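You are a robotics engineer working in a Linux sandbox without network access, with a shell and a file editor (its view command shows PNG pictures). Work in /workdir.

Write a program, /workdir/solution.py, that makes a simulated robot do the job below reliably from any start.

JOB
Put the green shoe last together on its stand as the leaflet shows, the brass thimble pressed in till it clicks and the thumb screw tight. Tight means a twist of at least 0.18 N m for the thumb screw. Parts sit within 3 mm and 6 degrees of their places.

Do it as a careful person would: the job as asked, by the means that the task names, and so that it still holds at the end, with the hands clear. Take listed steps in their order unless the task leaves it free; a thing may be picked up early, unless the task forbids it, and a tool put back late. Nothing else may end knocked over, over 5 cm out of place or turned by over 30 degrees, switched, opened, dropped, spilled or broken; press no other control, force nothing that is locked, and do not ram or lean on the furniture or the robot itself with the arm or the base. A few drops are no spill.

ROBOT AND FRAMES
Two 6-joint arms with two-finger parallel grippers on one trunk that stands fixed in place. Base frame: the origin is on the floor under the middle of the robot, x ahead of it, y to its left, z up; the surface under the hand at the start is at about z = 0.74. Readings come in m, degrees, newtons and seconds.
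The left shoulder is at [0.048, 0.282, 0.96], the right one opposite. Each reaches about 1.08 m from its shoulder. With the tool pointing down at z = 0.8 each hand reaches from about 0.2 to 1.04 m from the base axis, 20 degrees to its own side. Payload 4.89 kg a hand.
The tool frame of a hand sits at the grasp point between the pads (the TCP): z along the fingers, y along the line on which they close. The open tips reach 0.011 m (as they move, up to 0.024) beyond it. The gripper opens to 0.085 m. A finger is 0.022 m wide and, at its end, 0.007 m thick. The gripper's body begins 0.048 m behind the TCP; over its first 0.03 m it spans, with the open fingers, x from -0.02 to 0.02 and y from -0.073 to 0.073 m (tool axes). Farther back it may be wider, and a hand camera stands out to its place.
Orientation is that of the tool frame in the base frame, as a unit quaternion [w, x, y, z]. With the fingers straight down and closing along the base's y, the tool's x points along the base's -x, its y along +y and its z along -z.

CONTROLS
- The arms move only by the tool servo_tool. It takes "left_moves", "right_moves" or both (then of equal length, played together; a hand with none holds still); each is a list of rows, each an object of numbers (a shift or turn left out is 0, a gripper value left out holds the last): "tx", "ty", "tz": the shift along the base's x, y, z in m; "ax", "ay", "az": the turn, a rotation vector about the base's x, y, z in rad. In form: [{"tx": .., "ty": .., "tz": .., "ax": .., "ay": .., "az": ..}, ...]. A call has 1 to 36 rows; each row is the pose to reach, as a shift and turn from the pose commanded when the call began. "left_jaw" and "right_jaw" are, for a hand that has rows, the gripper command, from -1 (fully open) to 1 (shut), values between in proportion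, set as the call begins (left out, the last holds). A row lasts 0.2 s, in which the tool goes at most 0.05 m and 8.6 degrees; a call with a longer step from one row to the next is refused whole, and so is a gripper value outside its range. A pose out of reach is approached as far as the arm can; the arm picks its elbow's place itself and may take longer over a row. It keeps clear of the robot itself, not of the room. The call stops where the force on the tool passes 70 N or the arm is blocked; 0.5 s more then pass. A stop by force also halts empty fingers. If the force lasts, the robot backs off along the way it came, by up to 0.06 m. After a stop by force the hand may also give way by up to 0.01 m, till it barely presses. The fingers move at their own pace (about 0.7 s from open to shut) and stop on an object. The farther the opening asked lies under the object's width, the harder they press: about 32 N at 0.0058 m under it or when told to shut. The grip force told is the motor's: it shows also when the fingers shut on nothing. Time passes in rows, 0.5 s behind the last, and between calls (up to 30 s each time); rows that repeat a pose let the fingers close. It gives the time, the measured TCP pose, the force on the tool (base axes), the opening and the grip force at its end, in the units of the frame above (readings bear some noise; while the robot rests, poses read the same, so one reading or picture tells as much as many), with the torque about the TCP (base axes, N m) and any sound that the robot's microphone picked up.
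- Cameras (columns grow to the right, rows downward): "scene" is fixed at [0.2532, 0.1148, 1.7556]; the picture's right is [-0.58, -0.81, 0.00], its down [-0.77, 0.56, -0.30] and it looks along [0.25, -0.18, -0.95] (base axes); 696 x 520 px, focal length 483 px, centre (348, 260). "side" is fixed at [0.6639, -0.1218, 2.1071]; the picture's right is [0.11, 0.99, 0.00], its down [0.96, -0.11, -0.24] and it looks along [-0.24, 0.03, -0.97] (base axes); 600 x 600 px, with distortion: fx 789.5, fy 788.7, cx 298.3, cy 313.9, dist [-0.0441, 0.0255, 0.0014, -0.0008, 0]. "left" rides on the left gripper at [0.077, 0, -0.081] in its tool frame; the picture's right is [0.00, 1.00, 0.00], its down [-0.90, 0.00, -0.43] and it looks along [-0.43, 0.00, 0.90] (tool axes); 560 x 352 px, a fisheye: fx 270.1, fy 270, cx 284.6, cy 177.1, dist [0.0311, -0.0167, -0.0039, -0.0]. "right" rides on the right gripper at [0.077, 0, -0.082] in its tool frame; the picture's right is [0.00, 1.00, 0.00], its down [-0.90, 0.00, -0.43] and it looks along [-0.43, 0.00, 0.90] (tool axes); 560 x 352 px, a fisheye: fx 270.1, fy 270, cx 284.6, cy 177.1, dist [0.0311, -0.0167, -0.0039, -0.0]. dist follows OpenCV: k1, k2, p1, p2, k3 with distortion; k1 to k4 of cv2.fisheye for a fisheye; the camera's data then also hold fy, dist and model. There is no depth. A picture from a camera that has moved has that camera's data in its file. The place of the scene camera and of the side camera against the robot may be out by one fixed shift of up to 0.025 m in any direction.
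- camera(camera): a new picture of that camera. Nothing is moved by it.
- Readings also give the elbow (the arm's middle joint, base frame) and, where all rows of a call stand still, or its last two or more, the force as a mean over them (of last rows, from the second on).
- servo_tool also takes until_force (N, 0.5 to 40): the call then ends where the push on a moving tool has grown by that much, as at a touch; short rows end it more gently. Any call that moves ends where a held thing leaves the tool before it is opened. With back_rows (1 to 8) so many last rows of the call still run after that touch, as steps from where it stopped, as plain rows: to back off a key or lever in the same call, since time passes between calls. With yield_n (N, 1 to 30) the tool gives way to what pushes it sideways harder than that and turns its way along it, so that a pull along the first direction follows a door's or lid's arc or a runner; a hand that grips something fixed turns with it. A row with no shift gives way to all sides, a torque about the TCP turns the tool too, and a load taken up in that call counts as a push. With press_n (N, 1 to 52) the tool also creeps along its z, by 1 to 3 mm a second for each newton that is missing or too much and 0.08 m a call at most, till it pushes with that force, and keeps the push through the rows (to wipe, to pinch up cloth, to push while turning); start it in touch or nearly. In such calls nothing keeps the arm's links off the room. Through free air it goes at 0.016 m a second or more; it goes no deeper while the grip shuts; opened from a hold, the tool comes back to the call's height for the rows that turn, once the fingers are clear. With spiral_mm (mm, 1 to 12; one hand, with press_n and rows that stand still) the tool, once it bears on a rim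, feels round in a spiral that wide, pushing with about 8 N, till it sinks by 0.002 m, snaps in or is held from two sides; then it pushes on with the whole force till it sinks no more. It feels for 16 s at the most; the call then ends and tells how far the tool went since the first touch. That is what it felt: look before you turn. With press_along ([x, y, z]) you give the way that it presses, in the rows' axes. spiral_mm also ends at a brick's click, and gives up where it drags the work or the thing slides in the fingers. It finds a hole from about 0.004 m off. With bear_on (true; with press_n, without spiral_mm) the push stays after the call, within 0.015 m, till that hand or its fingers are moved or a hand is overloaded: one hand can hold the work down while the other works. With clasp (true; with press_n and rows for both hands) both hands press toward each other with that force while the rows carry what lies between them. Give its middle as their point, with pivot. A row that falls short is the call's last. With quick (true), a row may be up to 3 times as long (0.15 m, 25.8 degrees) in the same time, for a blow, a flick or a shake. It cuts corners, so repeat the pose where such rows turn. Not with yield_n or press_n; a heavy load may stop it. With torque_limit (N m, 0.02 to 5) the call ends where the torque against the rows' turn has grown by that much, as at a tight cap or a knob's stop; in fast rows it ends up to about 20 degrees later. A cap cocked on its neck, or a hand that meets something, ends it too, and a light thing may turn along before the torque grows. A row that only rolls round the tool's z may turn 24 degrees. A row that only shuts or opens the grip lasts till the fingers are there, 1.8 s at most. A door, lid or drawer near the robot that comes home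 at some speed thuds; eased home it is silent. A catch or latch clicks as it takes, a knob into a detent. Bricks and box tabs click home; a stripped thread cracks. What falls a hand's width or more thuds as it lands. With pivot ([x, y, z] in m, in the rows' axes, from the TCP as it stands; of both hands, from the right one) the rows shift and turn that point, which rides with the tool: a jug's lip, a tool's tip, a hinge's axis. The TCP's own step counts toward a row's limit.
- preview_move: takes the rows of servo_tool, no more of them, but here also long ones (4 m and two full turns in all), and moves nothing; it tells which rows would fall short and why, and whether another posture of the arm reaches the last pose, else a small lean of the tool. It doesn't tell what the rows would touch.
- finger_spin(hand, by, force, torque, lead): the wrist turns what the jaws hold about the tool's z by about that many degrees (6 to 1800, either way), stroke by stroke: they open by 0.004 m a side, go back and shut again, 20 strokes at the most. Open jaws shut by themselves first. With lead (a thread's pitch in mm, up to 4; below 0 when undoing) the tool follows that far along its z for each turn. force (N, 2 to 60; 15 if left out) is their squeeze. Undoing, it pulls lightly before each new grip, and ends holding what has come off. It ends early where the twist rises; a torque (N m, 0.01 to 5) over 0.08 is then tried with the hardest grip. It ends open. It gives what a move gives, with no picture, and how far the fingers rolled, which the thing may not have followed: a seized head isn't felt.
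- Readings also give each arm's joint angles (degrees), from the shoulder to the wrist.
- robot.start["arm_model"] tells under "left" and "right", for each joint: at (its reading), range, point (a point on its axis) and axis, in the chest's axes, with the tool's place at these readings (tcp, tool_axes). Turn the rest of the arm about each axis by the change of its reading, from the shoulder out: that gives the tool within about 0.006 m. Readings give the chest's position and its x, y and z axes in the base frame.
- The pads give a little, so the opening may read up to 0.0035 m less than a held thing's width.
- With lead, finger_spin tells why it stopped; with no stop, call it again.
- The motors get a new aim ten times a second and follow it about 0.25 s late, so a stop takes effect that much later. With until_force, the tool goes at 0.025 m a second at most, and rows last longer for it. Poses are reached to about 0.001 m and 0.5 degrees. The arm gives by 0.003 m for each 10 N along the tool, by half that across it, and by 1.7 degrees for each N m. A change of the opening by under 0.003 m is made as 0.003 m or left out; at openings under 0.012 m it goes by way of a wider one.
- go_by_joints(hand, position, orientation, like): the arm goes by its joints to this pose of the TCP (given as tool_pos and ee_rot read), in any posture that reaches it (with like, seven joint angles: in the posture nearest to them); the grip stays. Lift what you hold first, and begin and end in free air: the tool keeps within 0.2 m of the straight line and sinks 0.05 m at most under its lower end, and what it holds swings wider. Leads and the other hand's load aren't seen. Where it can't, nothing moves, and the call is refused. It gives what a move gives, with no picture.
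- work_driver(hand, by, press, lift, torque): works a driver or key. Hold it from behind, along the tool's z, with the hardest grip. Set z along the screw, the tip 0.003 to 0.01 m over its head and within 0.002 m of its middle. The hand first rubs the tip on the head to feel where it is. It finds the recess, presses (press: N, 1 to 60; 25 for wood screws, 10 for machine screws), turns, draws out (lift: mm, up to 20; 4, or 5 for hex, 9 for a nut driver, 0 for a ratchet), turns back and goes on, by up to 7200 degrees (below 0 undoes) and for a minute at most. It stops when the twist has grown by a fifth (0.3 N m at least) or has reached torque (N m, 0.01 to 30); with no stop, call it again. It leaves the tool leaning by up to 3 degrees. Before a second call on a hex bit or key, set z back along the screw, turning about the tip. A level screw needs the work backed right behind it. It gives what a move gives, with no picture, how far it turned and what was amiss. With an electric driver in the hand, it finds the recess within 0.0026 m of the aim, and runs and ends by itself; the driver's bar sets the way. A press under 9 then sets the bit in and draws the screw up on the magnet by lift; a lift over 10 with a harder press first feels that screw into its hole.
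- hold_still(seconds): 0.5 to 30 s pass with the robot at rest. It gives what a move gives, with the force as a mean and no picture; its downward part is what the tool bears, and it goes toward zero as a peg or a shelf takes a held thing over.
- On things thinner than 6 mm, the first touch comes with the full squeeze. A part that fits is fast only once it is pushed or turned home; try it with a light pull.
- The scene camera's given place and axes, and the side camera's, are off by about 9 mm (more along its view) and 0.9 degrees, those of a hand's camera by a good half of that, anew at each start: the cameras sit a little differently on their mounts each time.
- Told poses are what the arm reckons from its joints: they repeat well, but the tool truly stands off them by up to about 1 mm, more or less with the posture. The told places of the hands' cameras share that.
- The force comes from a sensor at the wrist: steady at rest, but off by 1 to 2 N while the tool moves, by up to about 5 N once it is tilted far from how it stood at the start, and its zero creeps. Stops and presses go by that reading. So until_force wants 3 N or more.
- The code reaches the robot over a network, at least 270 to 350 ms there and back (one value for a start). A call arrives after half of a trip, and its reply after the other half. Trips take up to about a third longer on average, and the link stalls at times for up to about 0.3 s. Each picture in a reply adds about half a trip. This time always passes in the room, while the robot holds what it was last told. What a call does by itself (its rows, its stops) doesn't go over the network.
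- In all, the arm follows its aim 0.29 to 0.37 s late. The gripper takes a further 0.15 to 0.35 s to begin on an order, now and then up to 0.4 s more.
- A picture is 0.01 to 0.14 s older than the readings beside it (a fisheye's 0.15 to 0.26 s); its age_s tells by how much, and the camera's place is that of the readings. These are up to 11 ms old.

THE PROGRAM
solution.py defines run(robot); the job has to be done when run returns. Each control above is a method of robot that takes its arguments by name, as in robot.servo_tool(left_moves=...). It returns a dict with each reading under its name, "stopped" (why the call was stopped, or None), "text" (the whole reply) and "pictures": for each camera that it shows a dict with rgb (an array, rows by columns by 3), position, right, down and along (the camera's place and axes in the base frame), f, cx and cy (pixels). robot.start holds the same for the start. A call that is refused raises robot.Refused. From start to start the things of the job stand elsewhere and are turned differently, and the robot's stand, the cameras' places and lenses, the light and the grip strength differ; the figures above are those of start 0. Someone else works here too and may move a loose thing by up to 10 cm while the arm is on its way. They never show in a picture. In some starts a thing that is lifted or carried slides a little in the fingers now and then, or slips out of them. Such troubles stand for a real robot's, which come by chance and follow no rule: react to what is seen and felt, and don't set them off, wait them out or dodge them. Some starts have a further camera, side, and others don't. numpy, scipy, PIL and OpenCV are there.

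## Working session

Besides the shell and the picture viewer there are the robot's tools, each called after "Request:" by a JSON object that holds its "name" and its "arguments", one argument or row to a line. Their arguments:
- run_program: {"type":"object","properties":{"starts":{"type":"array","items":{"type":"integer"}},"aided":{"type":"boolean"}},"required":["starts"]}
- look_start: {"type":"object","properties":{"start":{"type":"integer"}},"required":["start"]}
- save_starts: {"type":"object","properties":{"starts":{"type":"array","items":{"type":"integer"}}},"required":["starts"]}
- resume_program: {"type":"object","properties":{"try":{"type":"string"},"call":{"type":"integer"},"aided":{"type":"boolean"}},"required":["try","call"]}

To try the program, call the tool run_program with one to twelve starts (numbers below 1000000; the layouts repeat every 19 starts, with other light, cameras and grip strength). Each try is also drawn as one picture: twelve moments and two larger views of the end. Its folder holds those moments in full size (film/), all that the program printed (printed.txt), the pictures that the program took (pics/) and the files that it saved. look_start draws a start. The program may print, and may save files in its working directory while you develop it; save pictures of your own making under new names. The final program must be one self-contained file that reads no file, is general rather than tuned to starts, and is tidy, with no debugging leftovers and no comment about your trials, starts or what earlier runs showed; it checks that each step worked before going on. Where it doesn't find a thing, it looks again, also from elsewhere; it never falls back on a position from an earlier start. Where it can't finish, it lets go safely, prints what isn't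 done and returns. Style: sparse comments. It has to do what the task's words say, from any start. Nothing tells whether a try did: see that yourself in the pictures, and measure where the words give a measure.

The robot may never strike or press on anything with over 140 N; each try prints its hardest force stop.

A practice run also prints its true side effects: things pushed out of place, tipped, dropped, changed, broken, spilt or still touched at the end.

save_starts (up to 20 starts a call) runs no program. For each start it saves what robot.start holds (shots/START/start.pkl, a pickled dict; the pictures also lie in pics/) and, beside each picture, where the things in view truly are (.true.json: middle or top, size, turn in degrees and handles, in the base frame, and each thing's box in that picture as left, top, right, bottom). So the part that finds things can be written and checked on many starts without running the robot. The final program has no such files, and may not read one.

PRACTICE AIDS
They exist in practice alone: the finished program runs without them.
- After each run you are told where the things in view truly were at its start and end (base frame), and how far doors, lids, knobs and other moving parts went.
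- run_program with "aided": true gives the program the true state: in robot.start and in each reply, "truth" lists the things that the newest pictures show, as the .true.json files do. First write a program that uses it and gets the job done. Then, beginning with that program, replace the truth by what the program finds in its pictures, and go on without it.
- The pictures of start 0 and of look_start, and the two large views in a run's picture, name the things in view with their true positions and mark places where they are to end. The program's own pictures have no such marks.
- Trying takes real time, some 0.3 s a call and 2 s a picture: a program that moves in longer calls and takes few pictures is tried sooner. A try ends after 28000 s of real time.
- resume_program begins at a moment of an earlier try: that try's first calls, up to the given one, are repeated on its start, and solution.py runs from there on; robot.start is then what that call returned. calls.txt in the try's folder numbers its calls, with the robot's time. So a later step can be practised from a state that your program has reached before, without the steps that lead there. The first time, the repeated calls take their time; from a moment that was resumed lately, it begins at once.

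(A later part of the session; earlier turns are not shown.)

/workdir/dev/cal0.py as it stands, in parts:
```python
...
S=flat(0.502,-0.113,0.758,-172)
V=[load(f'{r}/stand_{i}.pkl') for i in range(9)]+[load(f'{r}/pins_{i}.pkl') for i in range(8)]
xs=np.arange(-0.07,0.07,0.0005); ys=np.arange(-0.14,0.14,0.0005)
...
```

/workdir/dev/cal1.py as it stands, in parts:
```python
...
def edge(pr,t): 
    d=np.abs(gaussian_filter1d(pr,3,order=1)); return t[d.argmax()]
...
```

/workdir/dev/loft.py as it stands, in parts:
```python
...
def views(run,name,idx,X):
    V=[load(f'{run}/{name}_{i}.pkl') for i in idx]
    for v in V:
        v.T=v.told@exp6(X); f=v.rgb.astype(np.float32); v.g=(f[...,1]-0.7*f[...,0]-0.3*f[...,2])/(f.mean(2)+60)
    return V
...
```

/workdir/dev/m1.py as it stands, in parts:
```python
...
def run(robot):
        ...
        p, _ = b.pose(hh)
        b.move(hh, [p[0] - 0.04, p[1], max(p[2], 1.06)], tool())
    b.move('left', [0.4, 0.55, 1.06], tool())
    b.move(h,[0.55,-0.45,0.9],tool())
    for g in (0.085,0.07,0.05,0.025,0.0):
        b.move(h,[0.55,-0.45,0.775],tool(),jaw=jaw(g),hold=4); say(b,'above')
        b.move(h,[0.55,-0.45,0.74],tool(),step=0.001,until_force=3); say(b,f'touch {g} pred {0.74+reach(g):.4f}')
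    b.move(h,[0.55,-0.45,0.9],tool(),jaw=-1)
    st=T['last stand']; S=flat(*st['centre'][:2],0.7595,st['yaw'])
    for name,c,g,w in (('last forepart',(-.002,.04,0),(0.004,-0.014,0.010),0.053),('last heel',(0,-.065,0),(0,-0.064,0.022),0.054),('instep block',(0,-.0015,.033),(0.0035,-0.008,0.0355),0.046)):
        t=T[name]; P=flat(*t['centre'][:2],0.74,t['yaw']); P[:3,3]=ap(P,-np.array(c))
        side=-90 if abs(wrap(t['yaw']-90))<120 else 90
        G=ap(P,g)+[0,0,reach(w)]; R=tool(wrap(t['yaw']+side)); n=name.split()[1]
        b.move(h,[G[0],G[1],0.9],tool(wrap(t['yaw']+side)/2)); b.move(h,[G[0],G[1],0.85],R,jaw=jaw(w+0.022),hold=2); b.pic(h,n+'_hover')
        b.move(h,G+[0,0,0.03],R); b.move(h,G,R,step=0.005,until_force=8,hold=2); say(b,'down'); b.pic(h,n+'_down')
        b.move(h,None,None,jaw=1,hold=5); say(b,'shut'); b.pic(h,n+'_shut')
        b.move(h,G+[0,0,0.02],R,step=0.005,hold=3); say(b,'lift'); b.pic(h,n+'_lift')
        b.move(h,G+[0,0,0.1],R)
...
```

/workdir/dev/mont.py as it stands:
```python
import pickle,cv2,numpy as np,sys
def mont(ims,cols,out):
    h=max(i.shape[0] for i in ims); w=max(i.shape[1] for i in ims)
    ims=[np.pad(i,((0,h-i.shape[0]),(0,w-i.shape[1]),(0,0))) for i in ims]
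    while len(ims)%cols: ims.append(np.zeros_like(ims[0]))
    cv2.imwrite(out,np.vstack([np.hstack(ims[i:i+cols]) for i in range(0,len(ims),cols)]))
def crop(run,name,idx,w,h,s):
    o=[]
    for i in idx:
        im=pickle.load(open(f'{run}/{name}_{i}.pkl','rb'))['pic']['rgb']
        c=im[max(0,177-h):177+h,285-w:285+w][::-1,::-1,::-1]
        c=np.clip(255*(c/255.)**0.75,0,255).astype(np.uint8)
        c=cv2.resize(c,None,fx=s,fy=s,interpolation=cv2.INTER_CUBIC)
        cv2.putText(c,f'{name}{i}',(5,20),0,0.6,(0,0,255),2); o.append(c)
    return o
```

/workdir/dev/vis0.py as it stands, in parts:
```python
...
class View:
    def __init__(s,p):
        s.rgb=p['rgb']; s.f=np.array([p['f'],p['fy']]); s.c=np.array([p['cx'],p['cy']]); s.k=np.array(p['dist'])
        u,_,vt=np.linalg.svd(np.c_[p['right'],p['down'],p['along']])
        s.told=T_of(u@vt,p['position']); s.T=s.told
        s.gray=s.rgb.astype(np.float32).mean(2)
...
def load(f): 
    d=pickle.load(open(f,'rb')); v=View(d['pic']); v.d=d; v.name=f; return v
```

View /workdir/view/a.png

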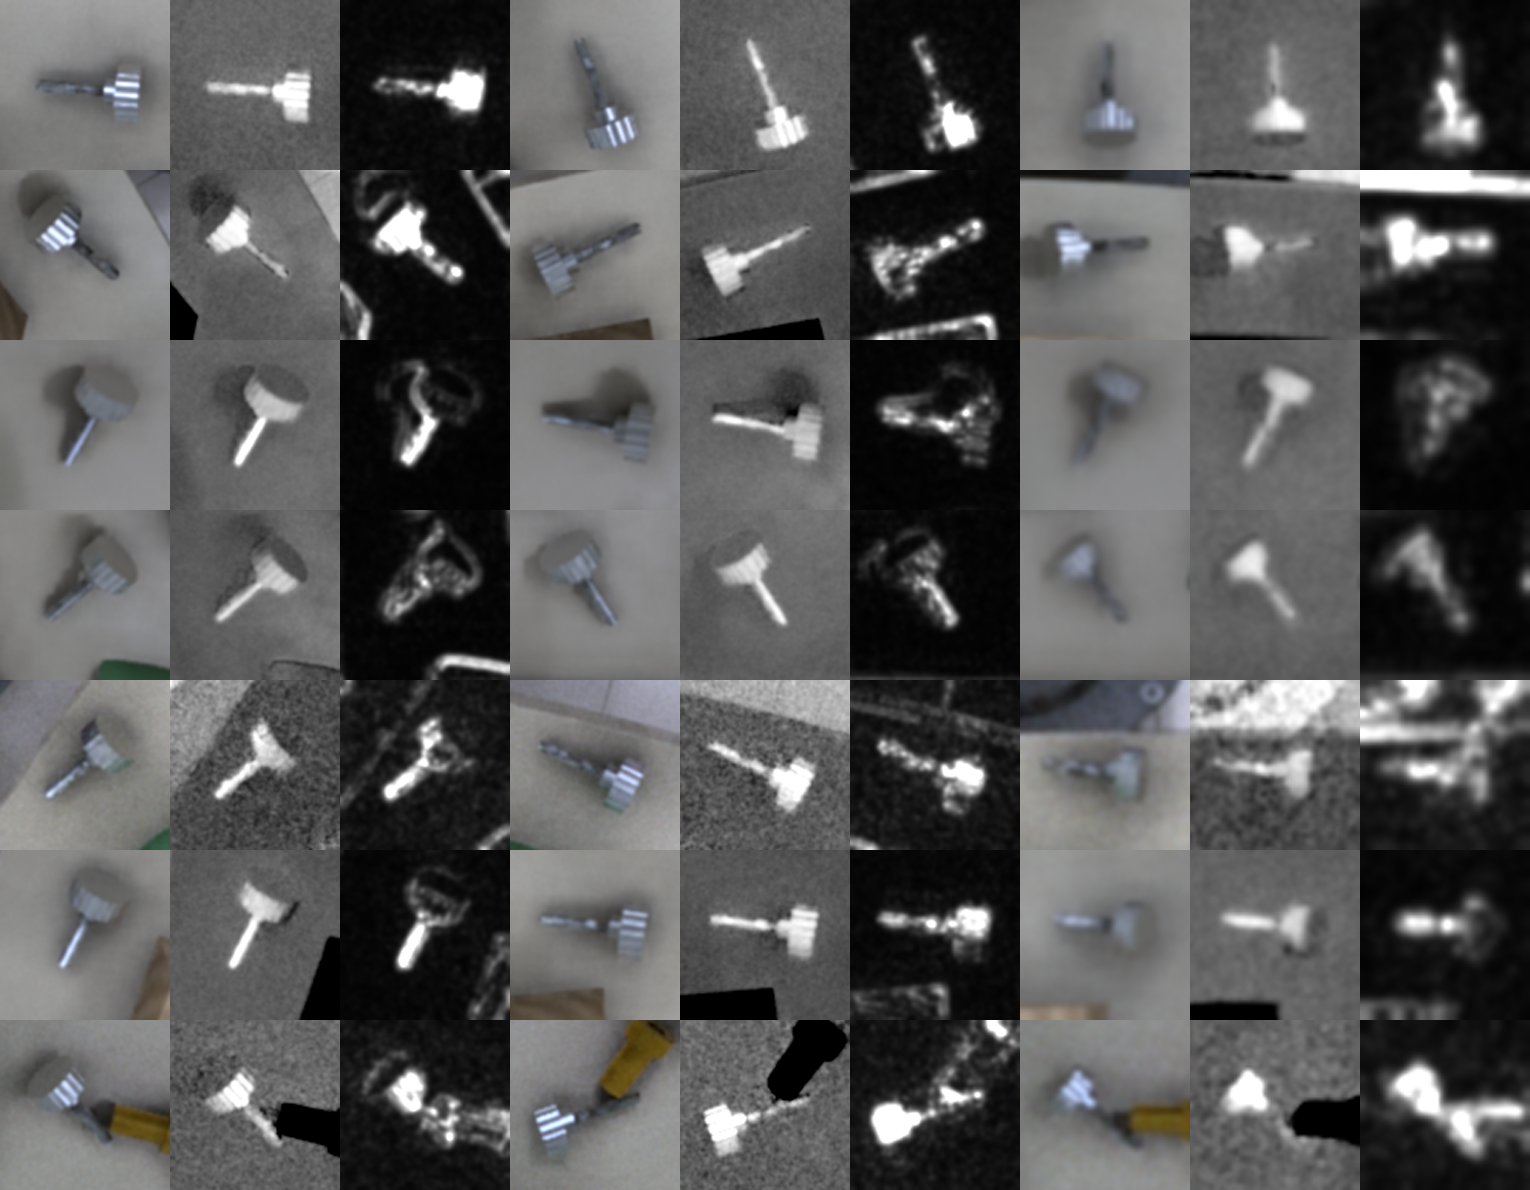

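```bash
mkdir -p /workdir/dev/src; cd /workdir/dev/src
cat > a_geometry.py <<'E'
"""Puts the shoe last together on its stand with the right arm, guided by its hand camera.

Poses are 4x4 matrices in the base frame, in metres. The parts share the frame of the last:
origin in the middle of the stand's top, y toward the toe, z up.
"""
from dataclasses import dataclass
from functools import cached_property

import cv2
import numpy as np
from numpy.linalg import inv, norm
from scipy.interpolate import CubicSpline
from scipy.ndimage import gaussian_filter1d, map_coordinates
from scipy.optimize import least_squares
from scipy.spatial.transform import Rotation

MM = 1e-3
DEG = np.pi / 180
TABLE_Z = 0.74
STAND_HEIGHT = 0.0195
UP = np.array([0.0, 0.0, 1.0])


# ---------------------------------------------------------------- poses

def frame(position=(0, 0, 0), rotation=np.eye(3)):
    pose = np.eye(4)
    pose[:3, :3], pose[:3, 3] = rotation, position
    return pose


def nudge(six):
    return frame(six[:3], Rotation.from_rotvec(six[3:]).as_matrix())


def difference(to, start):
    """Shift and rotation vector, in base axes, that lead from one pose to another."""
    turn = Rotation.from_matrix(to[:3, :3] @ start[:3, :3].T).as_rotvec()
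    return np.r_[to[:3, 3] - start[:3, 3], turn]


def about(axis, degrees):
    return frame(rotation=Rotation.from_euler(axis, degrees, degrees=True).as_matrix())


def level(position, yaw):
    return frame(position) @ about("z", yaw)


def raised(pose, height):
    return frame(height * UP) @ pose


def carry(pose, points):
    return np.asarray(points) @ pose[:3, :3].T + pose[:3, 3]


def wrap(degrees):
    return (degrees + 180) % 360 - 180


def heading(vector):
    return np.arctan2(vector[1], vector[0]) / DEG


def tool(position, yaw=0.0, pitch=0.0):
    """Hand pointing down. At yaw 0 its camera is on the robot's side; pitch swings the tips away from it."""
    return level(position, yaw) @ about("y", 180 - pitch)


def tool_yaw(pose):
    return wrap(heading(pose[:3, 1]) - 90)


def reach(gap):
    """How far the finger tips lie beyond the TCP."""
    return 0.0238 - 0.055 * (1 - np.sqrt(1 - ((gap / 2 - 0.005) / 0.057) ** 2))


def box(x, y, z):
    return np.array([(a, b, c) for a in x for b in y for c in z], float)


def finger_boxes(gap):
    tip, side = reach(gap), gap / 2
    finger = [box((-0.011, 0.011), (side, side + 0.008), (tip - 0.018, tip)),
              box((-0.011, 0.011), (side, side + 0.016), (tip - 0.038, tip - 0.018)),
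              np.r_[box((-0.0195, 0.0195), (side + 0.002, side + 0.030), (tip - 0.040,)),
                    box((-0.0195, 0.0195), (0.004, 0.045 + 0.66 * side), (-0.075,))]]
    return np.array([piece * (1, sign, 1) for piece in finger for sign in (1, -1)])

E
cat > b_shapes.py <<'E'

# ---------------------------------------------------------------- shapes

# Cross sections of the last in mm: y, left, right, sole, crest, exponent of the superellipse.
SECTIONS = np.array([
    (-110, -2.0, 2.0, 0.3, 48.9, 1.83), (-109, -5.8, 5.6, 0, 53.4, 1.83), (-106.5, -11.3, 10.9, 0, 60.2, 1.84),
    (-102, -17.0, 16.6, 0, 64.3, 1.85), (-96, -22.3, 21.9, 0, 65.3, 1.86), (-88, -26.0, 25.6, 0, 66.0, 1.88),
    (-79, -28.6, 28.1, 0, 66.2, 1.91), (-68, -28.8, 28.7, 0, 66.3, 1.91), (-56, -27.8, 28.9, 0, 67.1, 1.89),
    (-43, -26.0, 29.0, 0, 67.6, 1.87), (-30, -22.7, 29.2, 0, 67.3, 1.86), (-21, -21.6, 29.5, 0, 66.1, 1.89),
    (-12, -22.3, 30.6, 0, 65.5, 1.93), (-4, -23.6, 32.1, 0, 64.7, 1.97), (4, -25.5, 33.8, 0, 59.1, 2.03),
    (12, -28.9, 35.8, 0, 52.8, 2.12), (20, -33.9, 38.0, 0, 47.1, 2.21), (27, -38.0, 39.3, 0, 42.3, 2.29),
    (36, -41.0, 39.8, 0, 37.7, 2.35), (46, -43.0, 39.7, 0, 33.6, 2.41), (56, -43.6, 39.4, 0, 30.9, 2.47),
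    (66, -42.9, 36.6, 0.3, 28.5, 2.53), (76, -41.6, 32.0, 0.9, 25.8, 2.62), (85, -38.9, 26.9, 1.7, 23.5, 2.69),
    (93, -34.8, 20.6, 2.8, 21.5, 2.76), (99, -29.8, 13.9, 4.1, 19.6, 2.81), (104, -23.7, 6.9, 5.1, 17.8, 2.85),
    (107.5, -18.1, 1.3, 5.8, 16.2, 2.88), (109.3, -13.4, -3.6, 6.7, 14.3, 2.89), (110, -10.3, -6.5, 7.8, 12.0, 2.9)])
DECK, TOP = 33.0, 59.6


def section(y, low, high):
    left, right, sole, crest, n = (np.interp(y, SECTIONS[:, 0], column) for column in SECTIONS.T[1:])
    low, high = max(low, sole), min(high, crest - 0.1)
    z = low + (high - low) * np.array([0, 0.06, 0.2, 0.38, 0.55, 0.7, 0.82, 0.91, 0.97, 1])
    half = (1 - ((z - sole) / (crest - sole)) ** n) ** (1 / n) * (right - left - 0.3) / 2
    return np.c_[(left + right) / 2 + np.r_[half, -half], np.full(2 * len(z), y), np.r_[z, z]] * MM


def loft(start, end, low=0.0, high=TOP):
    ys = [start, *(y for y in SECTIONS[:, 0] if start + 2 < y < end - 2 or 100 < abs(y) < 110 and start < y < end), end]
    rings = [section(y, low, high) for y in ys]
    return np.array([np.r_[a, b] for a, b in zip(rings, rings[1:])])


def circle(radius, centre, count=20):
    angle = np.arange(count) * 2 * np.pi / count
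    return (np.c_[radius * np.cos(angle), radius * np.sin(angle), 0 * angle] + centre) * MM


def lathe(*steps):
    return np.array([np.r_[circle(r, (0, 0, low)), circle(r, (0, 0, high))] for r, low, high in steps])


def lying(tilt, height):
    """Rest pose of a turned part, its head toward +x."""
    return frame((0, 0, height * MM)) @ about("y", 90 - tilt)


def white_line(count=200):
    """Points and tangents of the outline that is drawn on the stand."""
    knots = np.r_[SECTIONS[:, [2, 0]], SECTIONS[::-1][:, [1, 0]], SECTIONS[:1, [2, 0]]] * MM
    length = np.r_[0, np.cumsum(norm(np.diff(knots, axis=0), axis=1))]
    spline = CubicSpline(length, np.c_[knots, 0 * length], bc_type="periodic")
    at = np.arange(count) * length[-1] / count
    return spline(at), spline(at, 1)


@dataclass(frozen=True, eq=False)
class Shape:
    name: str
    colour: str
    pieces: np.ndarray      # convex pieces, as corner points
    rest: np.ndarray        # pose when it rests on a top with its middle over the origin
    holes: tuple = ()       # radius and centre in mm
    unsure: tuple = ()      # low and high corner in mm of a region where the pieces miss its outline

    def resting(self, position, yaw):
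        return level(position, yaw) @ self.rest

    def spot(self, pose):
        return (pose @ inv(self.rest))[:3, 3]

    def yaw(self, pose):
        return heading((pose @ inv(self.rest))[:3, 0])


STAND = Shape("stand", "slate", box((-0.06, 0.06), (-0.13, 0.13), (-STAND_HEIGHT, 0))[None], frame(STAND_HEIGHT * UP))
FOREPART = Shape("forepart", "green", np.r_[loft(-30.2, 26.3, high=DECK), loft(26.3, 110)], frame((0.002, -0.04, 0)),
                 ((3.2, (2.8, -7.8, DECK)),), ((-12, -40, -1), (18, -27, 70)))
HEEL = Shape("heel", "green", loft(-110, -31.4), frame((0, 0.068, 0)),
             ((7.25, (-0.2, -68, TOP)),), ((-21, -40, -1), (21, 0, 45)))
INSTEP = Shape("instep block", "green", loft(-30.8, 25.7, low=DECK) + (0, 0.0008, 0), frame((0, 0.002, -DECK * MM)),
               ((3.6, (2.8, -7.8, TOP)),))
THIMBLE = Shape("thimble", "brass", lathe((6.8, -26, 0), (10, 0, 9)), frame((0.006, 0, 0)) @ lying(7.3, 9.9))
SCREW = Shape("thumb screw", "steel", lathe((2.85, -33, 0), (6, 0, 6), (13, 6, 17)), lying(14.6, 11.1))

E
cat > c_vision.py <<'E'

# ---------------------------------------------------------------- vision

class Camera:
    """What is learnt about the hand camera during the job."""

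    def __init__(self):
        self.mount = np.eye(4)
        self.table_colour = np.ones(3, np.float32)


class View:
    def __init__(self, camera, picture, hand, gap):
        u, _, vt = np.linalg.svd(np.c_[picture["right"], picture["down"], picture["along"]])
        self.camera, self.hand, self.gap = camera, hand, gap
        self.told = frame(picture["position"], u @ vt)
        self.rgb = np.asarray(picture["rgb"])
        self.focal = np.array([picture["f"], picture["fy"]])
        self.centre = np.array([picture["cx"], picture["cy"]])
        self.lens = np.r_[np.array(picture["dist"])[3::-1], 1]

    @property
    def pose(self):
        return self.told @ self.camera.mount

    def project(self, points):
        local = carry(inv(self.pose), points)
        radius = np.hypot(local[..., 0], local[..., 1]) + 1e-12
        angle = np.minimum(np.arctan2(radius, local[..., 2]), 1.4)
        return local[..., :2] * (angle * np.polyval(self.lens, angle ** 2) / radius)[..., None] * self.focal + self.centre

    def cover(self, pieces, grow=0):
        return fill(self.project(pieces), self.rgb.shape[:2], grow)

    @cached_property
    def usable(self):
        """Pixels inside the lens's circle that the hand doesn't hide."""
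        rows, columns = np.indices(self.rgb.shape[:2])
        inside = np.hypot(columns - self.centre[0], rows - self.centre[1]) < 0.98 * self.focal[0]
        palm = box((-0.02, 0.02), (-0.05, 0.05), (-0.078, -0.046))
        hidden = self.cover(carry(self.hand, [*finger_boxes(self.gap), palm]), 4)
        return cv2.erode((inside & ~hidden).astype(np.uint8), np.ones((7, 7)), borderValue=0).astype(np.float32)

    @cached_property
    def channels(self):
        """Colour measures that are near 0 on the table, in light and in shade."""
        red, green, blue = np.moveaxis(self.rgb / self.camera.table_colour, 2, 0)
        light = (red + green + blue) / 3
        cool = (blue - 0.6 * red - 0.4 * green) / (light + 0.4)
        greenness = (green - 0.7 * red - 0.3 * blue) / (light + 0.4)
        return {"light": light, "dark": -np.log(light + 0.15), "green": greenness, "cool": cool,
                "brass": (np.minimum(red, green) - blue) / (light + 0.4),
                "steel": np.clip(cool, -0.03, 0.2) - np.maximum(greenness - 0.1, 0),
                "slate": cool / (light + 0.3) - np.maximum(greenness - 0.05, 0)}

    def likeness(self, colour):
        """From 0 to 1, how much each pixel looks like that colour."""
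        smooth = {name: cv2.GaussianBlur(self.channels[name], (0, 0), 1.0)
                  for name in (("cool", "green") if colour == "table" else (colour,))}
        if colour == "table":
            return np.clip(2 - np.hypot(smooth["cool"] / 0.03, smooth["green"] / 0.025), 0, 1)
        low, high = COLOUR_RANGE[colour]
        return np.clip((smooth[colour] - low) / (high - low), 0, 1)

    def overhead(self, image, grid):
        """The image on a grid of points, and where it is known."""
        u, v = np.moveaxis(self.project(grid).astype(np.float32), 2, 0)
        return cv2.remap(image, u, v, cv2.INTER_LINEAR), cv2.remap(self.usable, u, v, cv2.INTER_NEAREST)


COLOUR_RANGE = {"green": (0.06, 0.16), "brass": (0.2, 0.35), "steel": (0.015, 0.075), "slate": (0.04, 0.1)}
EDGE_STRENGTH = {"green": 0.012, "brass": 0.025, "steel": 0.007, "slate": 0.008, "dark": 0.06}


def fill(polygons, size, grow=0):
    mask = np.zeros(size, np.uint8)
    for points in polygons:
        cv2.fillConvexPoly(mask, cv2.convexHull(np.round(points * 16).astype(np.int32)), 1, shift=4)
    return cv2.dilate(mask, disc(grow)) > 0


def disc(radius):
    return cv2.getStructuringElement(cv2.MORPH_ELLIPSE, (2 * radius + 1,) * 2)


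def sample(image, pixels):
    return map_coordinates(image, [pixels[..., 1], pixels[..., 0]], order=1, mode="nearest")


def plane_grid(centre, half, pitch):
    x, y = np.meshgrid(*(np.arange(-h, h + pitch / 2, pitch) for h in np.broadcast_to(half, 2)), indexing="ij")
    return np.stack([x, y, 0 * x], 2) + centre


def mirror_face(shape, pose, eye):
    """The screw's flat top, if it faces the eye: it mirrors the table and can't be told from it."""
    face = carry(pose, shape.pieces[-1, 20:])
    return [face] if shape is SCREW and (eye - face[0]) @ pose[:3, 2] > 0 else []


def sweep(shape, views, centre, radius):
    """Best match over places and turns of a resting shape near centre: score up to 1, pose, and other turns."""
    extent = norm(carry(shape.rest, shape.pieces), axis=2).max()
    pitch = extent / 24
    half = int(1.5 * extent / pitch) + 5
    grid = plane_grid(centre, radius + half * pitch, pitch)
    maps = [view.overhead(view.likeness(shape.colour), grid) for view in views]
    matches = []
    for yaw in range(0, 360, 10):
        pose, sums = shape.resting(centre, yaw), 0
        for view, (like, known) in zip(views, maps):
            eye = view.pose[:3, 3]

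            def cast(pieces):
                rays = np.reshape(pieces, (len(pieces), shape.pieces.shape[1] // (1 if pieces is body else 2), 3)) - eye
                shadow = eye + rays * (centre[2] - eye[2]) / np.minimum(rays[..., 2:], -0.01)
                return fill((shadow - centre)[..., 1::-1] / pitch + half, (2 * half + 1,) * 2)

            body = carry(pose, shape.pieces)
            inside = cast(body) & ~cast(mirror_face(shape, pose, eye))
            ring = (cv2.dilate(inside.astype(np.uint8), disc(4)) > 0) & ~inside
            sums = sums + np.array([cv2.matchTemplate(image, part.astype(np.float32) / part.sum(), cv2.TM_CCORR)
                                    for part in (inside, ring) for image in (like * known, known)])
        score = sums[0] / np.maximum(sums[1], 0.7) - sums[2] / np.maximum(sums[3], 0.05)
        i, j = np.unravel_index(score.argmax(), score.shape)
        matches.append((score[i, j], shape.resting(grid[i + half, j + half], yaw)))
    scores = np.array([score for score, _ in matches])
    peaks = (scores >= np.roll(scores, 1)) & (scores >= np.roll(scores, -1))
    return [matches[k] for k in np.argsort(-scores) if peaks[k]]


def outline(view, shape, pose, beside=()):
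    """Points of the shape on its visible outline, with the outward normals in the picture."""
    placed = carry(pose, shape.pieces)
    points, normals = [], []
    for piece, corners in zip(shape.pieces, view.project(placed)):
        a = cv2.convexHull(corners.astype(np.float32), returnPoints=False)[:, 0]
        for i, j in zip(a, np.roll(a, -1)):
            step = corners[j] - corners[i]
            length = np.hypot(*step)
            count = max(1, round(length / 3)) if length > 1 else 0
            points += [piece[i] + (piece[j] - piece[i]) * (k + 0.5) / count for k in range(count)]
            normals += [(step[1] / length, -step[0] / length)] * count if count else []
    points, normals = np.reshape(points, (-1, 3)), np.reshape(normals, (-1, 2))
    pixels = view.project(carry(pose, points))
    covered = view.cover(placed)
    for other, other_pose in beside:
        covered |= view.cover(carry(other_pose, other.pieces), 3)
    for face in mirror_face(shape, pose, view.pose[:3, 3]):
        covered |= view.cover([face], 3)
    keep = (sample(covered.astype(np.float32), pixels + 2 * normals) < 0.3) & (sample(view.usable, pixels) > 0.9)
    if shape.unsure:
        keep &= ~np.all((points / MM > shape.unsure[0]) & (points / MM < shape.unsure[1]), axis=1)
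    return points[keep], normals[keep]


def hole_rims(view, shape, pose, beside=()):
    points = np.reshape([circle(radius, centre) for radius, centre in shape.holes], (-1, 20, 3))
    pixels = view.project(carry(pose, points))
    step = np.roll(pixels, -1, 1) - np.roll(pixels, 1, 1)
    normals = step[..., ::-1] * (1, -1) / norm(step, axis=2, keepdims=True)
    normals *= np.sign(np.sum(normals * (pixels - pixels.mean(1, keepdims=True)), 2, keepdims=True))
    keep = sample(view.usable, pixels) > 0.9
    return points[keep], normals[keep]


def strongest(image, pixels, normals, window, order):
    """Along each normal, the place and strength of the best falling edge (order 1) or bright line (order 2)."""
    offsets = np.arange(-window - 3, window + 3.01, 0.5)
    line = pixels[:, None] + normals[:, None] * offsets[:, None]
    across = (normals[:, ::-1] * (-1, 1))[:, None]
    profile = sum(sample(image, line + side * across) for side in (-1.2, 0, 1.2)) / 3
    response = -2 * gaussian_filter1d(profile, 2, axis=1, order=order)[:, 5:-5]
    rows, best = np.arange(len(pixels)), response[:, 1:-1].argmax(1) + 1
    before, peak, after = (response[rows, best + k] for k in (-1, 0, 1))
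    fine = (before - after) / (2 * (before - 2 * peak + after) - 1e-9)
    found = pixels + normals * (offsets[5:-5][best] + 0.5 * np.clip(fine, -1, 1))[:, None]
    return found, peak * (np.abs(fine) <= 0.5)


def fit(shape, views, pose, spread, axes=np.eye(3), windows=(8, 5, 3, 2, 2), beside=()):
    """Refines a pose on the outline and hole rims. spread: expected error in mm and degrees along the axes.

    Returns the pose and the share of the outline that lies on an edge.
    """
    pivot = frame(carry(pose, shape.pieces.mean((0, 1))), axes)
    spread = np.array(spread) * np.repeat([MM, DEG], 3)

    def moved(x):
        return pivot @ nudge(x * spread) @ inv(pivot) @ pose

    def misses(x, marks):
        now = moved(x)
        return np.concatenate([np.sum((view.project(carry(now, points)) - found) * normals, 1)
                               for view, points, normals, found in marks])

    x = np.zeros(6)
    for window in windows:
        marks, total, now = [], 0, moved(x)
        for view in views:
            for source, colour in ((outline, shape.colour), (hole_rims, "dark")):
                points, normals = source(view, shape, now, beside)
                found, strength = strongest(view.channels[colour], view.project(carry(now, points)), normals, window, 1)
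                good = strength > EDGE_STRENGTH[colour]
                marks.append((view, points[good], normals[good], found[good]))
                total += len(points)
        for _ in range(3):
            miss = misses(x, marks)
            slope = np.array([(misses(x + 1e-3 * unit, marks) - miss) * 1e3 for unit in np.eye(6)])
            weight = 0.5 / (1 + (miss / (0.3 * window)) ** 2)
            x = x - np.linalg.solve(slope * weight @ slope.T + np.eye(6), slope * weight @ miss + x)
    return moved(x), np.sum(np.abs(misses(x, marks)) < 1) / max(total, 30)


ON_TOP = (10, 10, 0.5, 0.3, 0.3, 10)


def locate(shape, views, centre, radius):
    """Finds a resting shape near centre. Returns its pose and how sure that is, from 0 to 1."""
    matches = sweep(shape, views, centre, radius)
    if norm(shape.spot(matches[0][1]) - centre) > 0.02:
        matches = sweep(shape, views, shape.spot(matches[0][1]), 0.02)
    fits = [(*fit(shape, views, pose, ON_TOP), score) for score, pose in matches[:4] if score > matches[0][0] - 0.2]
    pose, share, score = max(fits or [(matches[0][1], 0, 0)], key=lambda f: f[1] + f[2])
    return pose, min(share, score)


def fit_white_line(views, stand, calibrate=False, windows=(10, 6, 4, 3, 2, 2)):
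    """Refines the stand's pose, and if asked the camera's mount, on the stand's white line."""
    camera, (points, tangents) = views[0].camera, white_line()
    mount = camera.mount
    spread = np.r_[[20 * MM] * 2, 0.5 * MM, [0.2 * DEG] * 2, 10 * DEG, [8 * MM] * 3, [1 * DEG] * 3][:12 if calibrate else 6]

    def placed(x):
        if calibrate:
            camera.mount = mount @ nudge((x * spread)[6:])
        return stand @ nudge((x * spread)[:6])

    def misses(x):
        now = carry(placed(x), points)
        return np.concatenate([np.sum((view.project(now[good]) - found) * normals, 1)
                               for view, good, normals, found in marks] + [0.3 * x])

    x = np.zeros(len(spread))
    for window in windows:
        marks, total, now = [], 0, placed(x)
        for view in views:
            pixels = view.project(carry(now, points))
            step = view.project(carry(now, points + MM * tangents)) - pixels
            normals = step[:, ::-1] * (1, -1) / norm(step, axis=1, keepdims=True)
            found, strength = strongest(-view.channels["dark"], pixels, normals, window, 2)
            seen = sample(view.usable, pixels) > 0.9
            good = seen & (strength > 0.02)
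            marks.append((view, good, normals[good], found[good]))
            total += seen.sum()
        x = least_squares(misses, x, loss="cauchy", f_scale=0.2 * window, max_nfev=12).x
    share = np.sum(np.abs(misses(x)[:-len(x)]) < 0.7) / max(total, 60)
    return placed(x), share


def candidates(shape, views, region, count):
    """Places in the region that have the shape's colour from all sides and bare table around them."""
    centre, half = region
    pitch = 0.003
    grid = plane_grid(np.r_[centre, TABLE_Z + 0.008], half, pitch)
    like, bare = (overhead_mean(views, colour, grid) for colour in (shape.colour, "table"))
    size = norm(carry(shape.rest, shape.pieces)[..., :2], axis=2).max() / pitch
    like = like ** 2
    score = cv2.GaussianBlur(like, (0, 0), size / 3) - 0.8 * cv2.GaussianBlur(like, (0, 0), size)
    score *= cv2.GaussianBlur(bare, (0, 0), size + 3) > 0.2
    peaks = np.argwhere((score >= cv2.dilate(score, disc(int(size / 2)))) & (score > 0.02))
    return [np.r_[grid[i, j, :2], TABLE_Z] for i, j in sorted(peaks, key=lambda p: -score[tuple(p)])[:count]]


def overhead_mean(views, colour, grid):
    """Likeness on the grid, with most weight on the views that look straight down on each point."""
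    total, weights = 0, 1e-6
    for view in views:
        like, known = view.overhead(view.likeness(colour), grid)
        rays = view.pose[:3, 3] - grid
        weight = known * (rays[..., 2] / norm(rays, axis=2)) ** 8
        total, weights = total + weight * like, weights + weight
    return (total / weights).astype(np.float32)


def best_views(views, point, count):
    seeing = [view for view in views if sample(view.usable, view.project(point[None]))[0] > 0.9]
    return sorted(seeing, key=lambda view: norm(view.pose[:2, 3] - point[:2]))[:count]


def search(shape, views, region):
    """Poses at which the shape may rest in the region, the likeliest first."""
    found = []
    for place in candidates(shape, views, region, 6):
        near = best_views(views, place, 3)
        if near:
            found.append(sweep(shape, near, place, 0.05 if shape is STAND else 0.025)[0])
    return [(score, pose) for score, pose in sorted(found, key=lambda f: -f[0]) if score > 0.25]


def table_colour(views, region):
    """The commonest hue in the region, at its usual brightness."""
    grid = plane_grid(np.r_[region[0], TABLE_Z], region[1], 0.004)
    seen = [view.overhead(cv2.blur(view.rgb.astype(np.float32), (3, 3)), grid) for view in views]
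    colours = np.concatenate([rgb[known > 0] for rgb, known in seen]) + 1
    hues = np.log(colours[:, ::2] / colours[:, 1:2])
    counts, *edges = np.histogram2d(*hues.T, bins=100, range=[(-1, 1)] * 2)
    peak = np.unravel_index(cv2.GaussianBlur(counts, (0, 0), 1).argmax(), counts.shape)
    near = norm(hues - [edge[k] + 0.01 for edge, k in zip(edges, peak)], axis=1) < 0.06
    return (np.exp(np.insert(np.median(hues[near], 0), 1, 0)) * np.median(colours[near, 1])).astype(np.float32)


WORK_AREA = (np.array([0.48, -0.14]), np.array([0.32, 0.48]))

E
cd /workdir; cat > dev/lib.py <<'E'
import glob,pickle,sys,time,os
exec(''.join(open(f).read() for f in sorted(glob.glob('/workdir/dev/src/[a-z]_*.py'))))
sys.path.insert(0,'/workdir/dev')
from mont import mont
np.set_printoptions(suppress=True,linewidth=200,precision=4)
def oldview(cam,f):
    d=pickle.load(open(f,'rb')); l=d['last']; q=l['right_ee_rot']
    v=View(cam,d['pic'],frame(l['right_tool_pos'],Rotation.from_quat(q[1:]+q[:1]).as_matrix()),l['right_finger_gap']); v.truth={t['name']:t for t in d['truth'] or []}; return v
TN={STAND:'last stand',FOREPART:'last forepart',HEEL:'last heel',INSTEP:'instep block',THIMBLE:'last thimble',SCREW:'thumb screw'}
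def draw(v,items,scale=1,mask=False):
    im=np.clip(v.rgb/v.camera.table_colour*150,0,255).astype(np.uint8)[...,::-1].copy()
    if mask: im[v.usable<.5,2]=160
    im=cv2.resize(im,None,fx=scale,fy=scale,interpolation=cv2.INTER_CUBIC)
    for sh,p in items:
        for src in (outline,hole_rims):
            for q in v.project(carry(p,src(v,sh,p)[0])): cv2.circle(im,tuple(np.round(((q+.5)*scale-.5)*16).astype(int).tolist()),8 if scale>1 else 1,(0,0,255),-1,shift=4)
    return im
E
cat > dev/t1.py <<'E'
from lib import *
for s in map(int,sys.argv[1:]):
    r=f'/workdir/runs/006_start{s}'; cam=Camera(); t0=time.time()
    V=[oldview(cam,f'{r}/survey_{i}.pkl') for i in range(6)]
    cam.table_colour=table_colour(V,(np.array([.48,-.2]),np.array([.18,.35])))
    tr={}; [tr.update(v.truth) for v in V]
    f=search(STAND,V,WORK_AREA); print(s,cam.table_colour,[(round(float(a),2),STAND.spot(p)[:2].round(3),round(STAND.yaw(p))) for a,p in f],tr['last stand']['centre'],tr['last stand']['yaw'])
    C=[oldview(cam,f'{r}/stand_{i}.pkl') for i in range(6)]
    o=[fit_white_line(C[:1],f[0][1]@about('z',a)) for a in (0,180)]; print([round(x[1],2) for x in o])
    S,q=fit_white_line(C,max(o,key=lambda x:x[1])[0],True); print(S[:3,3],STAND.yaw(S),S[2,:2],q,difference(cam.mount,np.eye(4))/np.repeat([MM,DEG],3),time.time()-t0)
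    for v in V+C: v.__dict__.pop('usable',None)
    for sh,n in ((FOREPART,'forepart'),(HEEL,'heel'),(INSTEP,'block'),(THIMBLE,'thimble'),(SCREW,'screw')):
        t0=time.time(); f=search(sh,V,WORK_AREA); t=tr[TN[sh]]
        print('  ',sh.name,[(round(float(a),2),int(norm(sh.spot(p)[:2]-t['centre'][:2])*1e3),round(wrap(sh.yaw(p)-t['yaw']))) for a,p in f],round(time.time()-t0,1),end=' ')
        for i in (0,1):
            v=oldview(cam,f'{r}/{n}_{i}.pkl'); t0=time.time(); p,q=locate(sh,[v],sh.spot(f[0][1]),0.1); t=v.truth.get(TN[sh],t)
            print('|',round(q,2),((sh.spot(p)-[*t['centre'][:2],.74])*1e3).round(1),round(wrap(sh.yaw(p)-t['yaw']),1),round(time.time()-t0,1),end=' ')
        print()
E
cd dev; python t1.py 19 20 21 22 23 24 25
```

```text
Traceback (most recent call last):
  File "/workdir/dev/t1.py", line 7, in <module>
    f=search(STAND,V,WORK_AREA); print(s,cam.table_colour,[(round(float(a),2),STAND.spot(p)[:2].round(3),round(STAND.yaw(p))) for a,p in f],tr['last stand']['centre'],tr['last stand']['yaw'])
  File "<string>", line 472, in search
  File "<string>", line 297, in sweep
cv2.error: OpenCV(4.12.0) /io/opencv/modules/imgproc/src/templmatch.cpp:1168: error: (-215:Assertion failed) (depth == CV_8U || depth == CV_32F) && type == _templ.type() && _img.dims() <= 2 in function 'matchTemplate'
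```

```bash
cd /workdir/dev; python - <<'E'
s=open('src/c_vision.py').read()
a=s.index("    matches = []\n    for yaw in range(0, 360, 10):"); b=s.index("        score = sums[0]")
s=s[:a]+'''
    def cast(pieces, eye):
        shadows = (eye + (piece - eye) * (centre[2] - eye[2]) / np.minimum(piece[:, 2:] - eye[2], -0.01) for piece in pieces)
        return fill([(shadow - centre)[:, 1::-1] / pitch + half for shadow in shadows], (2 * half + 1,) * 2)

    matches = []
    for yaw in range(0, 360, 10):
        pose, sums = shape.resting(centre, yaw), 0
        for view, (like, known) in zip(views, maps):
            eye = view.pose[:3, 3]
            inside = cast(carry(pose, shape.pieces), eye) & ~cast(mirror_face(shape, pose, eye), eye)
            ring = (cv2.dilate(inside.astype(np.uint8), disc(4)) > 0) & ~inside
            sums = sums + np.array([cv2.matchTemplate(image, np.float32(part / max(part.sum(), 1)), cv2.TM_CCORR)
                                    for part in (inside, ring) for image in (like * known, known)])
'''+s[b:]
open('src/c_vision.py','w').write(s)
E
python t1.py 19 20 21 22 23 24 25
```

```text
19 [131.1346 124.6688 104.0889] [(0.92, array([ 0.542, -0.076]), 170), (0.35, array([0.209, 0.08 ]), 0), (0.3, array([ 0.212, -0.085]), 0)] [0.543, -0.075, 0.757] 170.0
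[np.float64(0.98), np.float64(0.36)]
[ 0.5432 -0.076   0.7591] 169.82231415467592 [0.0007 0.0002] 0.9899916597164303 [ 0.1069 -0.4469 -1.0858  0.0173 -0.1737  0.2313] 1.881742000579834
   forepart [(0.89, 0, -4), (0.47, 417, 6), (0.3, 532, -94)] 2.1 | 0.88 [-0.5 -0.8  0.6] 0.1 0.3 | 0.88 [-1.  -0.5  0.8] -0.0 0.3 
   heel [(0.89, 3, -2), (0.57, 417, 168), (0.54, 388, 38), (0.54, 117, 158), (0.25, 305, 108)] 1.9 | 0.89 [ 2.5 -2.1  0.9] -0.7 0.3 | 0.92 [ 2.5 -1.8  0.8] -0.6 0.3 
   instep block [(0.88, 1, -4), (0.51, 127, -64), (0.47, 496, 156), (0.46, 541, 96), (0.34, 370, -44)] 2.1 | 0.9 [1.1 0.3 0.2] 0.5 0.1 | 0.9 [1.  0.6 0.3] 0.2 0.2 
   thimble [(0.71, 3, -89)] 0.5 | 0.78 [-0.2  1.9  0. ] -90.4 0.2 | 0.78 [ 0.2  2.4 -0.1] -90.7 0.2 
   thumb screw [(0.39, 199, -100), (0.38, 152, 90), (0.36, 195, -40), (0.32, 412, -140), (0.29, 313, -30), (0.29, 340, -170)] 2.4 | 0.13 [278.2 -30.8  -0. ] -38.5 0.3 | 0.32 [ 94.8 -83.5   0. ] 154.4 0.3 
20 [129.2855 119.0538 100.8803] [(0.92, array([ 0.467, -0.091]), 0), (0.25, array([0.182, 0.098]), 170)] [0.475, -0.09, 0.757] -180.0
[np.float64(0.38), np.float64(0.99)]
[ 0.4745 -0.0906  0.7593] 179.97012786099185 [0.001  0.0024] 0.99 [ 2.3898  2.2105 -0.6305 -0.4231 -0.285   0.3198] 1.5708763599395752
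   forepart [(0.91, 1, 2), (0.54, 508, -38), (0.27, 472, -38), (0.25, 381, 132)] 2.1 | 0.92 [-0.3 -1.2  0.8] 0.5 0.3 | 0.93 [-0.1 -0.7  0.7] 0.3 0.3 
   heel [(0.89, 4, 0), (0.54, 454, 80), (0.49, 209, -50)] 2.1 | 0.86 [ 0.1 -3.8  1.1] 0.1 0.3 | 0.95 [-0.1 -3.9  1. ] 0.1 0.3 
   instep block [(0.88, 1, 5), (0.57, 210, -25), (0.46, 483, 45), (0.45, 526, 5)] 2.4 | 0.9 [-0.3  1.2  0.3] 0.6 0.1 | 0.91 [-0.5  0.6  0.4] 0.9 0.1 
   thimble [(0.69, 2, -89)] 0.5 | 0.78 [-1.5  1.3  0. ] -89.5 0.2 | 0.77 [-1.1  1.9 -0.1] -89.9 0.2 
   thumb screw [(0.42, 401, 2), (0.37, 335, 22), (0.36, 637, -128), (0.27, 544, 72), (0.26, 94, -48)] 1.8 | 0.0 [188.4 166.    0. ] 92.0 0.3 | 0.23 [186.  290.7   0. ] -127.8 0.3 
21 [174.9469 155.4673 123.0561] [(0.91, array([ 0.464, -0.046]), 0)] [0.469, -0.046, 0.757] -177.0
[np.float64(0.26), np.float64(0.97)]
[ 0.4685 -0.0455  0.759 ] -177.04266760429252 [ 0.0016 -0.0008] 0.9832915622389307 [-2.1312 -1.0907  6.2947 -0.4717  0.6194  0.1438] 1.631016731262207
   forepart [(0.91, 1, 1), (0.51, 412, -59), (0.27, 429, 11)] 2.1 | 0.91 [0.2 0.6 0.7] 0.7 0.3 | 0.92 [0.4 0.6 0.6] 0.5 0.3 
   heel [(0.84, 1, 2), (0.57, 383, -8), (0.53, 376, -168), (0.48, 188, -68)] 1.9 | 0.88 [-3.2  1.4  1.3] -0.0 0.3 | 0.91 [-2.6  1.6  1. ] 0.4 0.3 
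   instep block [(0.86, 3, -2), (0.55, 173, 178), (0.49, 443, -2), (0.47, 431, -22)] 2.5 | 0.86 [-1.9  1.4  0. ] 0.1 0.1 | 0.92 [-1.9  0.6  0.3] 0.4 0.2 
   thimble [(0.55, 1, -97)] 0.5 | 0.75 [ 0.7  2.9 -0.1] -90.8 0.2 | 0.76 [ 1.1  2.1 -0.1] -88.5 0.2 
   thumb screw [(0.4, 531, -122), (0.36, 482, -92), (0.3, 348, 128), (0.28, 683, 118)] 2.0 | 0.0 [162.4 390.3   0. ] -22.0 0.3 | 0.0 [122.4 353.    0. ] 98.0 0.3 
22 [158.5838 145.9249 120.4229] [(0.9, array([ 0.557, -0.127]), 0), (0.25, array([0.251, 0.062]), 0)] [0.565, -0.12, 0.757] -179.0
[np.float64(0.22), np.float64(0.98)]
[ 0.5635 -0.1193  0.7588] -178.59779551895613 [ 0.0016 -0.0006] 0.9883333333333333 [ 0.8481  0.8272 -0.7745 -0.6011  0.6901 -0.2268] 1.9013671875
   forepart [(0.89, 3, 5), (0.53, 428, -115), (0.32, 469, -175)] 1.7 | 0.87 [-1.4  0.7  0.3] 0.6 0.3 | 0.89 [-1.6  0.7  0.4] 0.5 0.3 
   heel [(0.88, 2, 2), (0.59, 413, 72), (0.52, 252, 112), (0.48, 453, 92)] 1.9 | 0.89 [-2.6 -2.9  0.8] 0.1 0.3 | 0.93 [-2.9 -2.6  0.4] 0.2 0.3 
   instep block [(0.86, 4, 5), (0.48, 239, 165), (0.47, 468, -115), (0.43, 495, 85), (0.33, 135, -55)] 2.2 | 0.91 [-0.7  2.7 -0.1] 0.9 0.1 | 0.91 [-0.6  2.4 -0. ] 0.9 0.1 
   thimble [(0.62, 1, -93)] 0.5 | 0.64 [-1.5 -1.9 -0. ] -89.5 0.2 | 0.65 [-1.2 -2.1 -0.1] -90.2 0.2 
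   thumb screw [(0.43, 306, 108), (0.38, 178, 168), (0.37, 202, 38), (0.35, 76, 58), (0.35, 283, -112), (0.3, 341, -12)] 2.1 | 0.08 [-258.9  222.     0. ] 169.2 0.2 | 0.22 [-35.8 184.5   0. ] 173.5 0.3 
23 [133.8371 122.3186  99.8001] [(0.9, array([ 0.5  , -0.046]), 0), (0.3, array([0.212, 0.071]), 0), (0.29, array([ 0.212, -0.088]), 0)] [0.501, -0.04, 0.757] 179.0
[np.float64(0.34), np.float64(0.98)]
[ 0.5018 -0.0407  0.7593] 179.38099215368914 [-0.001   0.0028] 0.9875 [-1.3471 -0.0388 -4.2223 -0.2197  1.4393 -0.8139] 1.732428789138794
   forepart [(0.91, 3, 1), (0.52, 474, -129), (0.31, 571, 171)] 1.9 | 0.91 [ 0.4 -1.1  0.6] 0.8 0.3 | 0.93 [-0.  -1.2  1. ] 0.7 0.3 
   heel [(0.88, 4, 3), (0.54, 466, 103), (0.54, 467, 163), (0.53, 226, -167), (0.25, 455, 33)] 1.8 | 0.83 [ 0.6 -3.1  0.9] 0.3 0.3 | 0.94 [ 0.6 -3.1  0.7] 1.0 0.2 
   instep block [(0.85, 1, -3), (0.53, 238, 77), (0.46, 535, -153), (0.44, 589, -93), (0.36, 439, -143), (0.33, 137, 27)] 2.1 | 0.9 [ 2.7 -0.  -0.1] 1.1 0.1 | 0.9 [ 2.9 -1.1  0.3] 1.0 0.1 
   thimble [(0.68, 2, -88)] 0.5 | 0.77 [ 0.1 -2.7 -0.1] -89.1 0.2 | 0.68 [ 0.6 -3.1 -0.1] -89.4 0.2 
   thumb screw [(0.39, 341, -64), (0.39, 257, -44), (0.31, 376, 166), (0.3, 528, 106), (0.29, 260, 136), (0.26, 163, -24)] 2.1 | 0.3 [200.6 163.    0. ] 159.6 0.2 | 0.0 [292.1 189.6   0. ] 146.0 0.2 
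24 [130.8712 116.2778  95.1526] [(0.88, array([ 0.56 , -0.073]), 10), (0.37, array([0.203, 0.071]), 0), (0.29, array([ 0.203, -0.076]), 0)] [0.563, -0.067, 0.757] -166.0
[np.float64(0.29), np.float64(1.0)]
[ 0.5623 -0.0674  0.7592] -165.55729544541788 [0.0014 0.003 ] 0.9916107382550335 [ 0.2245  5.4471  3.9027  0.1645  0.4207 -0.3563] 1.5005607604980469
   forepart [(0.9, 0, -3), (0.53, 481, -33), (0.28, 227, -33)] 1.8 | 0.89 [-0.4 -0.4  0.9] 0.3 0.3 | 0.89 [-0.4 -0.2  0.7] 0.2 0.3 
   heel [(0.85, 2, -3), (0.53, 431, -133), (0.51, 277, 147)] 1.7 | 0.89 [-2.1  2.4  1.1] -0.2 0.2 | 0.94 [-2.1  2.5  1. ] 0.1 0.2 
   instep block [(0.85, 1, -1), (0.55, 265, -51), (0.47, 175, -81), (0.42, 276, -51), (0.35, 382, 159), (0.32, 421, 9)] 2.1 | 0.85 [0.6 0.5 0.1] 0.3 0.1 | 0.78 [ 1.  -0.7  0.3] 0.5 0.1 
   thimble [(0.69, 1, -88)] 0.5 | 0.8 [-1.9  0.4 -0. ] -90.1 0.2 | 0.79 [-2.1  0.9 -0.1] -90.3 0.2 
   thumb screw [(0.38, 382, -113), (0.37, 383, -53), (0.37, 330, -63), (0.31, 439, 127), (0.27, 257, 147), (0.27, 157, 127)] 2.2 | 0.3 [246.2  45.3   0. ] 160.6 0.2 | 0.0 [241.2   6.    0. ] 167.0 0.2 
25 [133.8447 113.3806  90.9415] [(0.85, array([ 0.548, -0.037]), 10), (0.36, array([0.212, 0.08 ]), 0), (0.26, array([ 0.845, -0.127]), 160)] [0.542, -0.031, 0.757] 15.0
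[np.float64(0.98), np.float64(0.42)]
[ 0.5418 -0.0317  0.759 ] 14.89900026545976 [-0.0015 -0.0011] 0.9823973176865046 [ 1.9916 -1.3424 -3.441   0.2045  0.0181  0.4469] 1.219705581665039
   forepart [(0.93, 1, -1), (0.54, 489, 139), (0.33, 585, 79)] 2.0 | 0.88 [ 0.6 -0.5  0.6] 0.1 0.3 | 0.94 [ 0.4 -1.   1. ] 0.1 0.3 
   heel [(0.86, 3, -6), (0.56, 464, -166), (0.52, 476, -166), (0.5, 298, -66)] 1.9 | 0.86 [-3.6 -0.1  1. ] -0.4 0.2 | 0.91 [-3.3  0.5  0.8] -0.7 0.2 
   instep block [(0.86, 1, 4), (0.5, 540, -56), (0.45, 288, 134), (0.45, 595, -26), (0.3, 194, -36)] 2.0 | 0.9 [-0.8 -1.9  0.2] 0.7 0.1 | 0.92 [-0.6 -1.3  0.3] 0.9 0.1 
   thimble [(0.71, 2, -88)] 0.5 | 0.81 [-0.3  3.3 -0.1] -89.5 0.2 | 0.84 [0.2 1.5 0. ] -90.3 0.2 
   thumb screw [(0.39, 485, 59), (0.36, 521, 39), (0.32, 298, -71), (0.28, 138, 79), (0.27, 343, 19), (0.26, 284, -151)] 2.1 | 0.05 [105.6 360.5  -0. ] -48.8 0.2 | 0.0 [-13.1 353.5   0. ] -101.0 0.2 
```

```bash
cd /workdir/dev; cat > t2.py <<'E'
from lib import *
ims=[]
for s in range(19,26):
    r=f'/workdir/runs/006_start{s}'; cam=Camera(); t0=time.time()
    V=[oldview(cam,f'{r}/survey_{i}.pkl') for i in range(6)]
    cam.table_colour=table_colour(V,(np.array([.48,-.2]),np.array([.18,.35])))
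    tr={}; [tr.update(v.truth) for v in V]
    C=[oldview(cam,f'{r}/stand_{i}.pkl') for i in range(6)]; t=tr['last stand']
    S,q=fit_white_line(C,STAND.resting([*t['centre'][:2],.74],t['yaw']),True)
    grid=plane_grid(np.r_[WORK_AREA[0],.748],WORK_AREA[1],.003)
    a,b=overhead_mean(V,'steel',grid),overhead_mean(V,'table',grid)
    im=np.clip(np.dstack([a*255,b*120,a*255]),0,255).astype(np.uint8); im=cv2.resize(im,None,fx=1.7,fy=1.7)
    c=(np.array(tr['thumb screw']['centre'])-grid[0,0])/.003*1.7; cv2.circle(im,(int(c[1]),int(c[0])),22,(0,255,255),1); ims.append(im)
    p=np.r_[tr['thumb screw']['centre'][:2],.74]
    print(s,[(round(float(a),2),int(norm(SCREW.spot(q)-p)*1e3),round(SCREW.yaw(q))) for a,q in sweep(SCREW,best_views(V,p,3),p,.025)[:2]],end=' ')
    for i in (0,1):
        v=oldview(cam,f'{r}/screw_{i}.pkl'); P,q=locate(SCREW,[v],p,0.1); print('|',round(q,2),((SCREW.spot(P)-p)*1e3).round(1),round(SCREW.yaw(P),1),end=' ')
    print()
mont(ims,3,'../view/a.png')
E
python t2.py
```

```text
19 [(0.52, 9, 0), (0.38, 16, 120)] | 0.58 [ 9.1 -1.5 -0. ] 2.3 | 0.49 [ 8.5  0.4 -0. ] -0.2 
20 [(0.44, 11, -80), (0.27, 23, 120)] | 0.35 [  1.7 -10.   -0. ] -76.7 | 0.47 [ 0.2 -9.5 -0. ] -81.6 
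21 [(0.44, 8, 150), (0.29, 18, -80)] | 0.65 [-6.8  4.4 -0. ] 147.1 | 0.44 [-7.1  4.5  0. ] 152.0 
22 [(0.51, 10, -150), (0.28, 13, 90)] | 0.6 [-8.4 -4.8 -0. ] -149.6 | 0.6 [-8.4 -4.2 -0. ] -151.6 
23 [(0.45, 9, 80), (0.35, 18, -60)] | 0.56 [ 2.6  7.6 -0. ] 81.0 | 0.59 [ 2.1  7.5 -0. ] 82.6 
24 [(0.51, 9, 80), (0.33, 22, -150)] | 0.5 [ 1.   7.8 -0. ] 78.3 | 0.51 [-0.5  8.2 -0. ] 81.8 
25 [(0.49, 11, -130), (0.39, 16, 100)] | 0.52 [-5.1 -6.9 -0. ] -132.5 | 0.53 [-6.1 -7.4 -0.1] -134.3 
```

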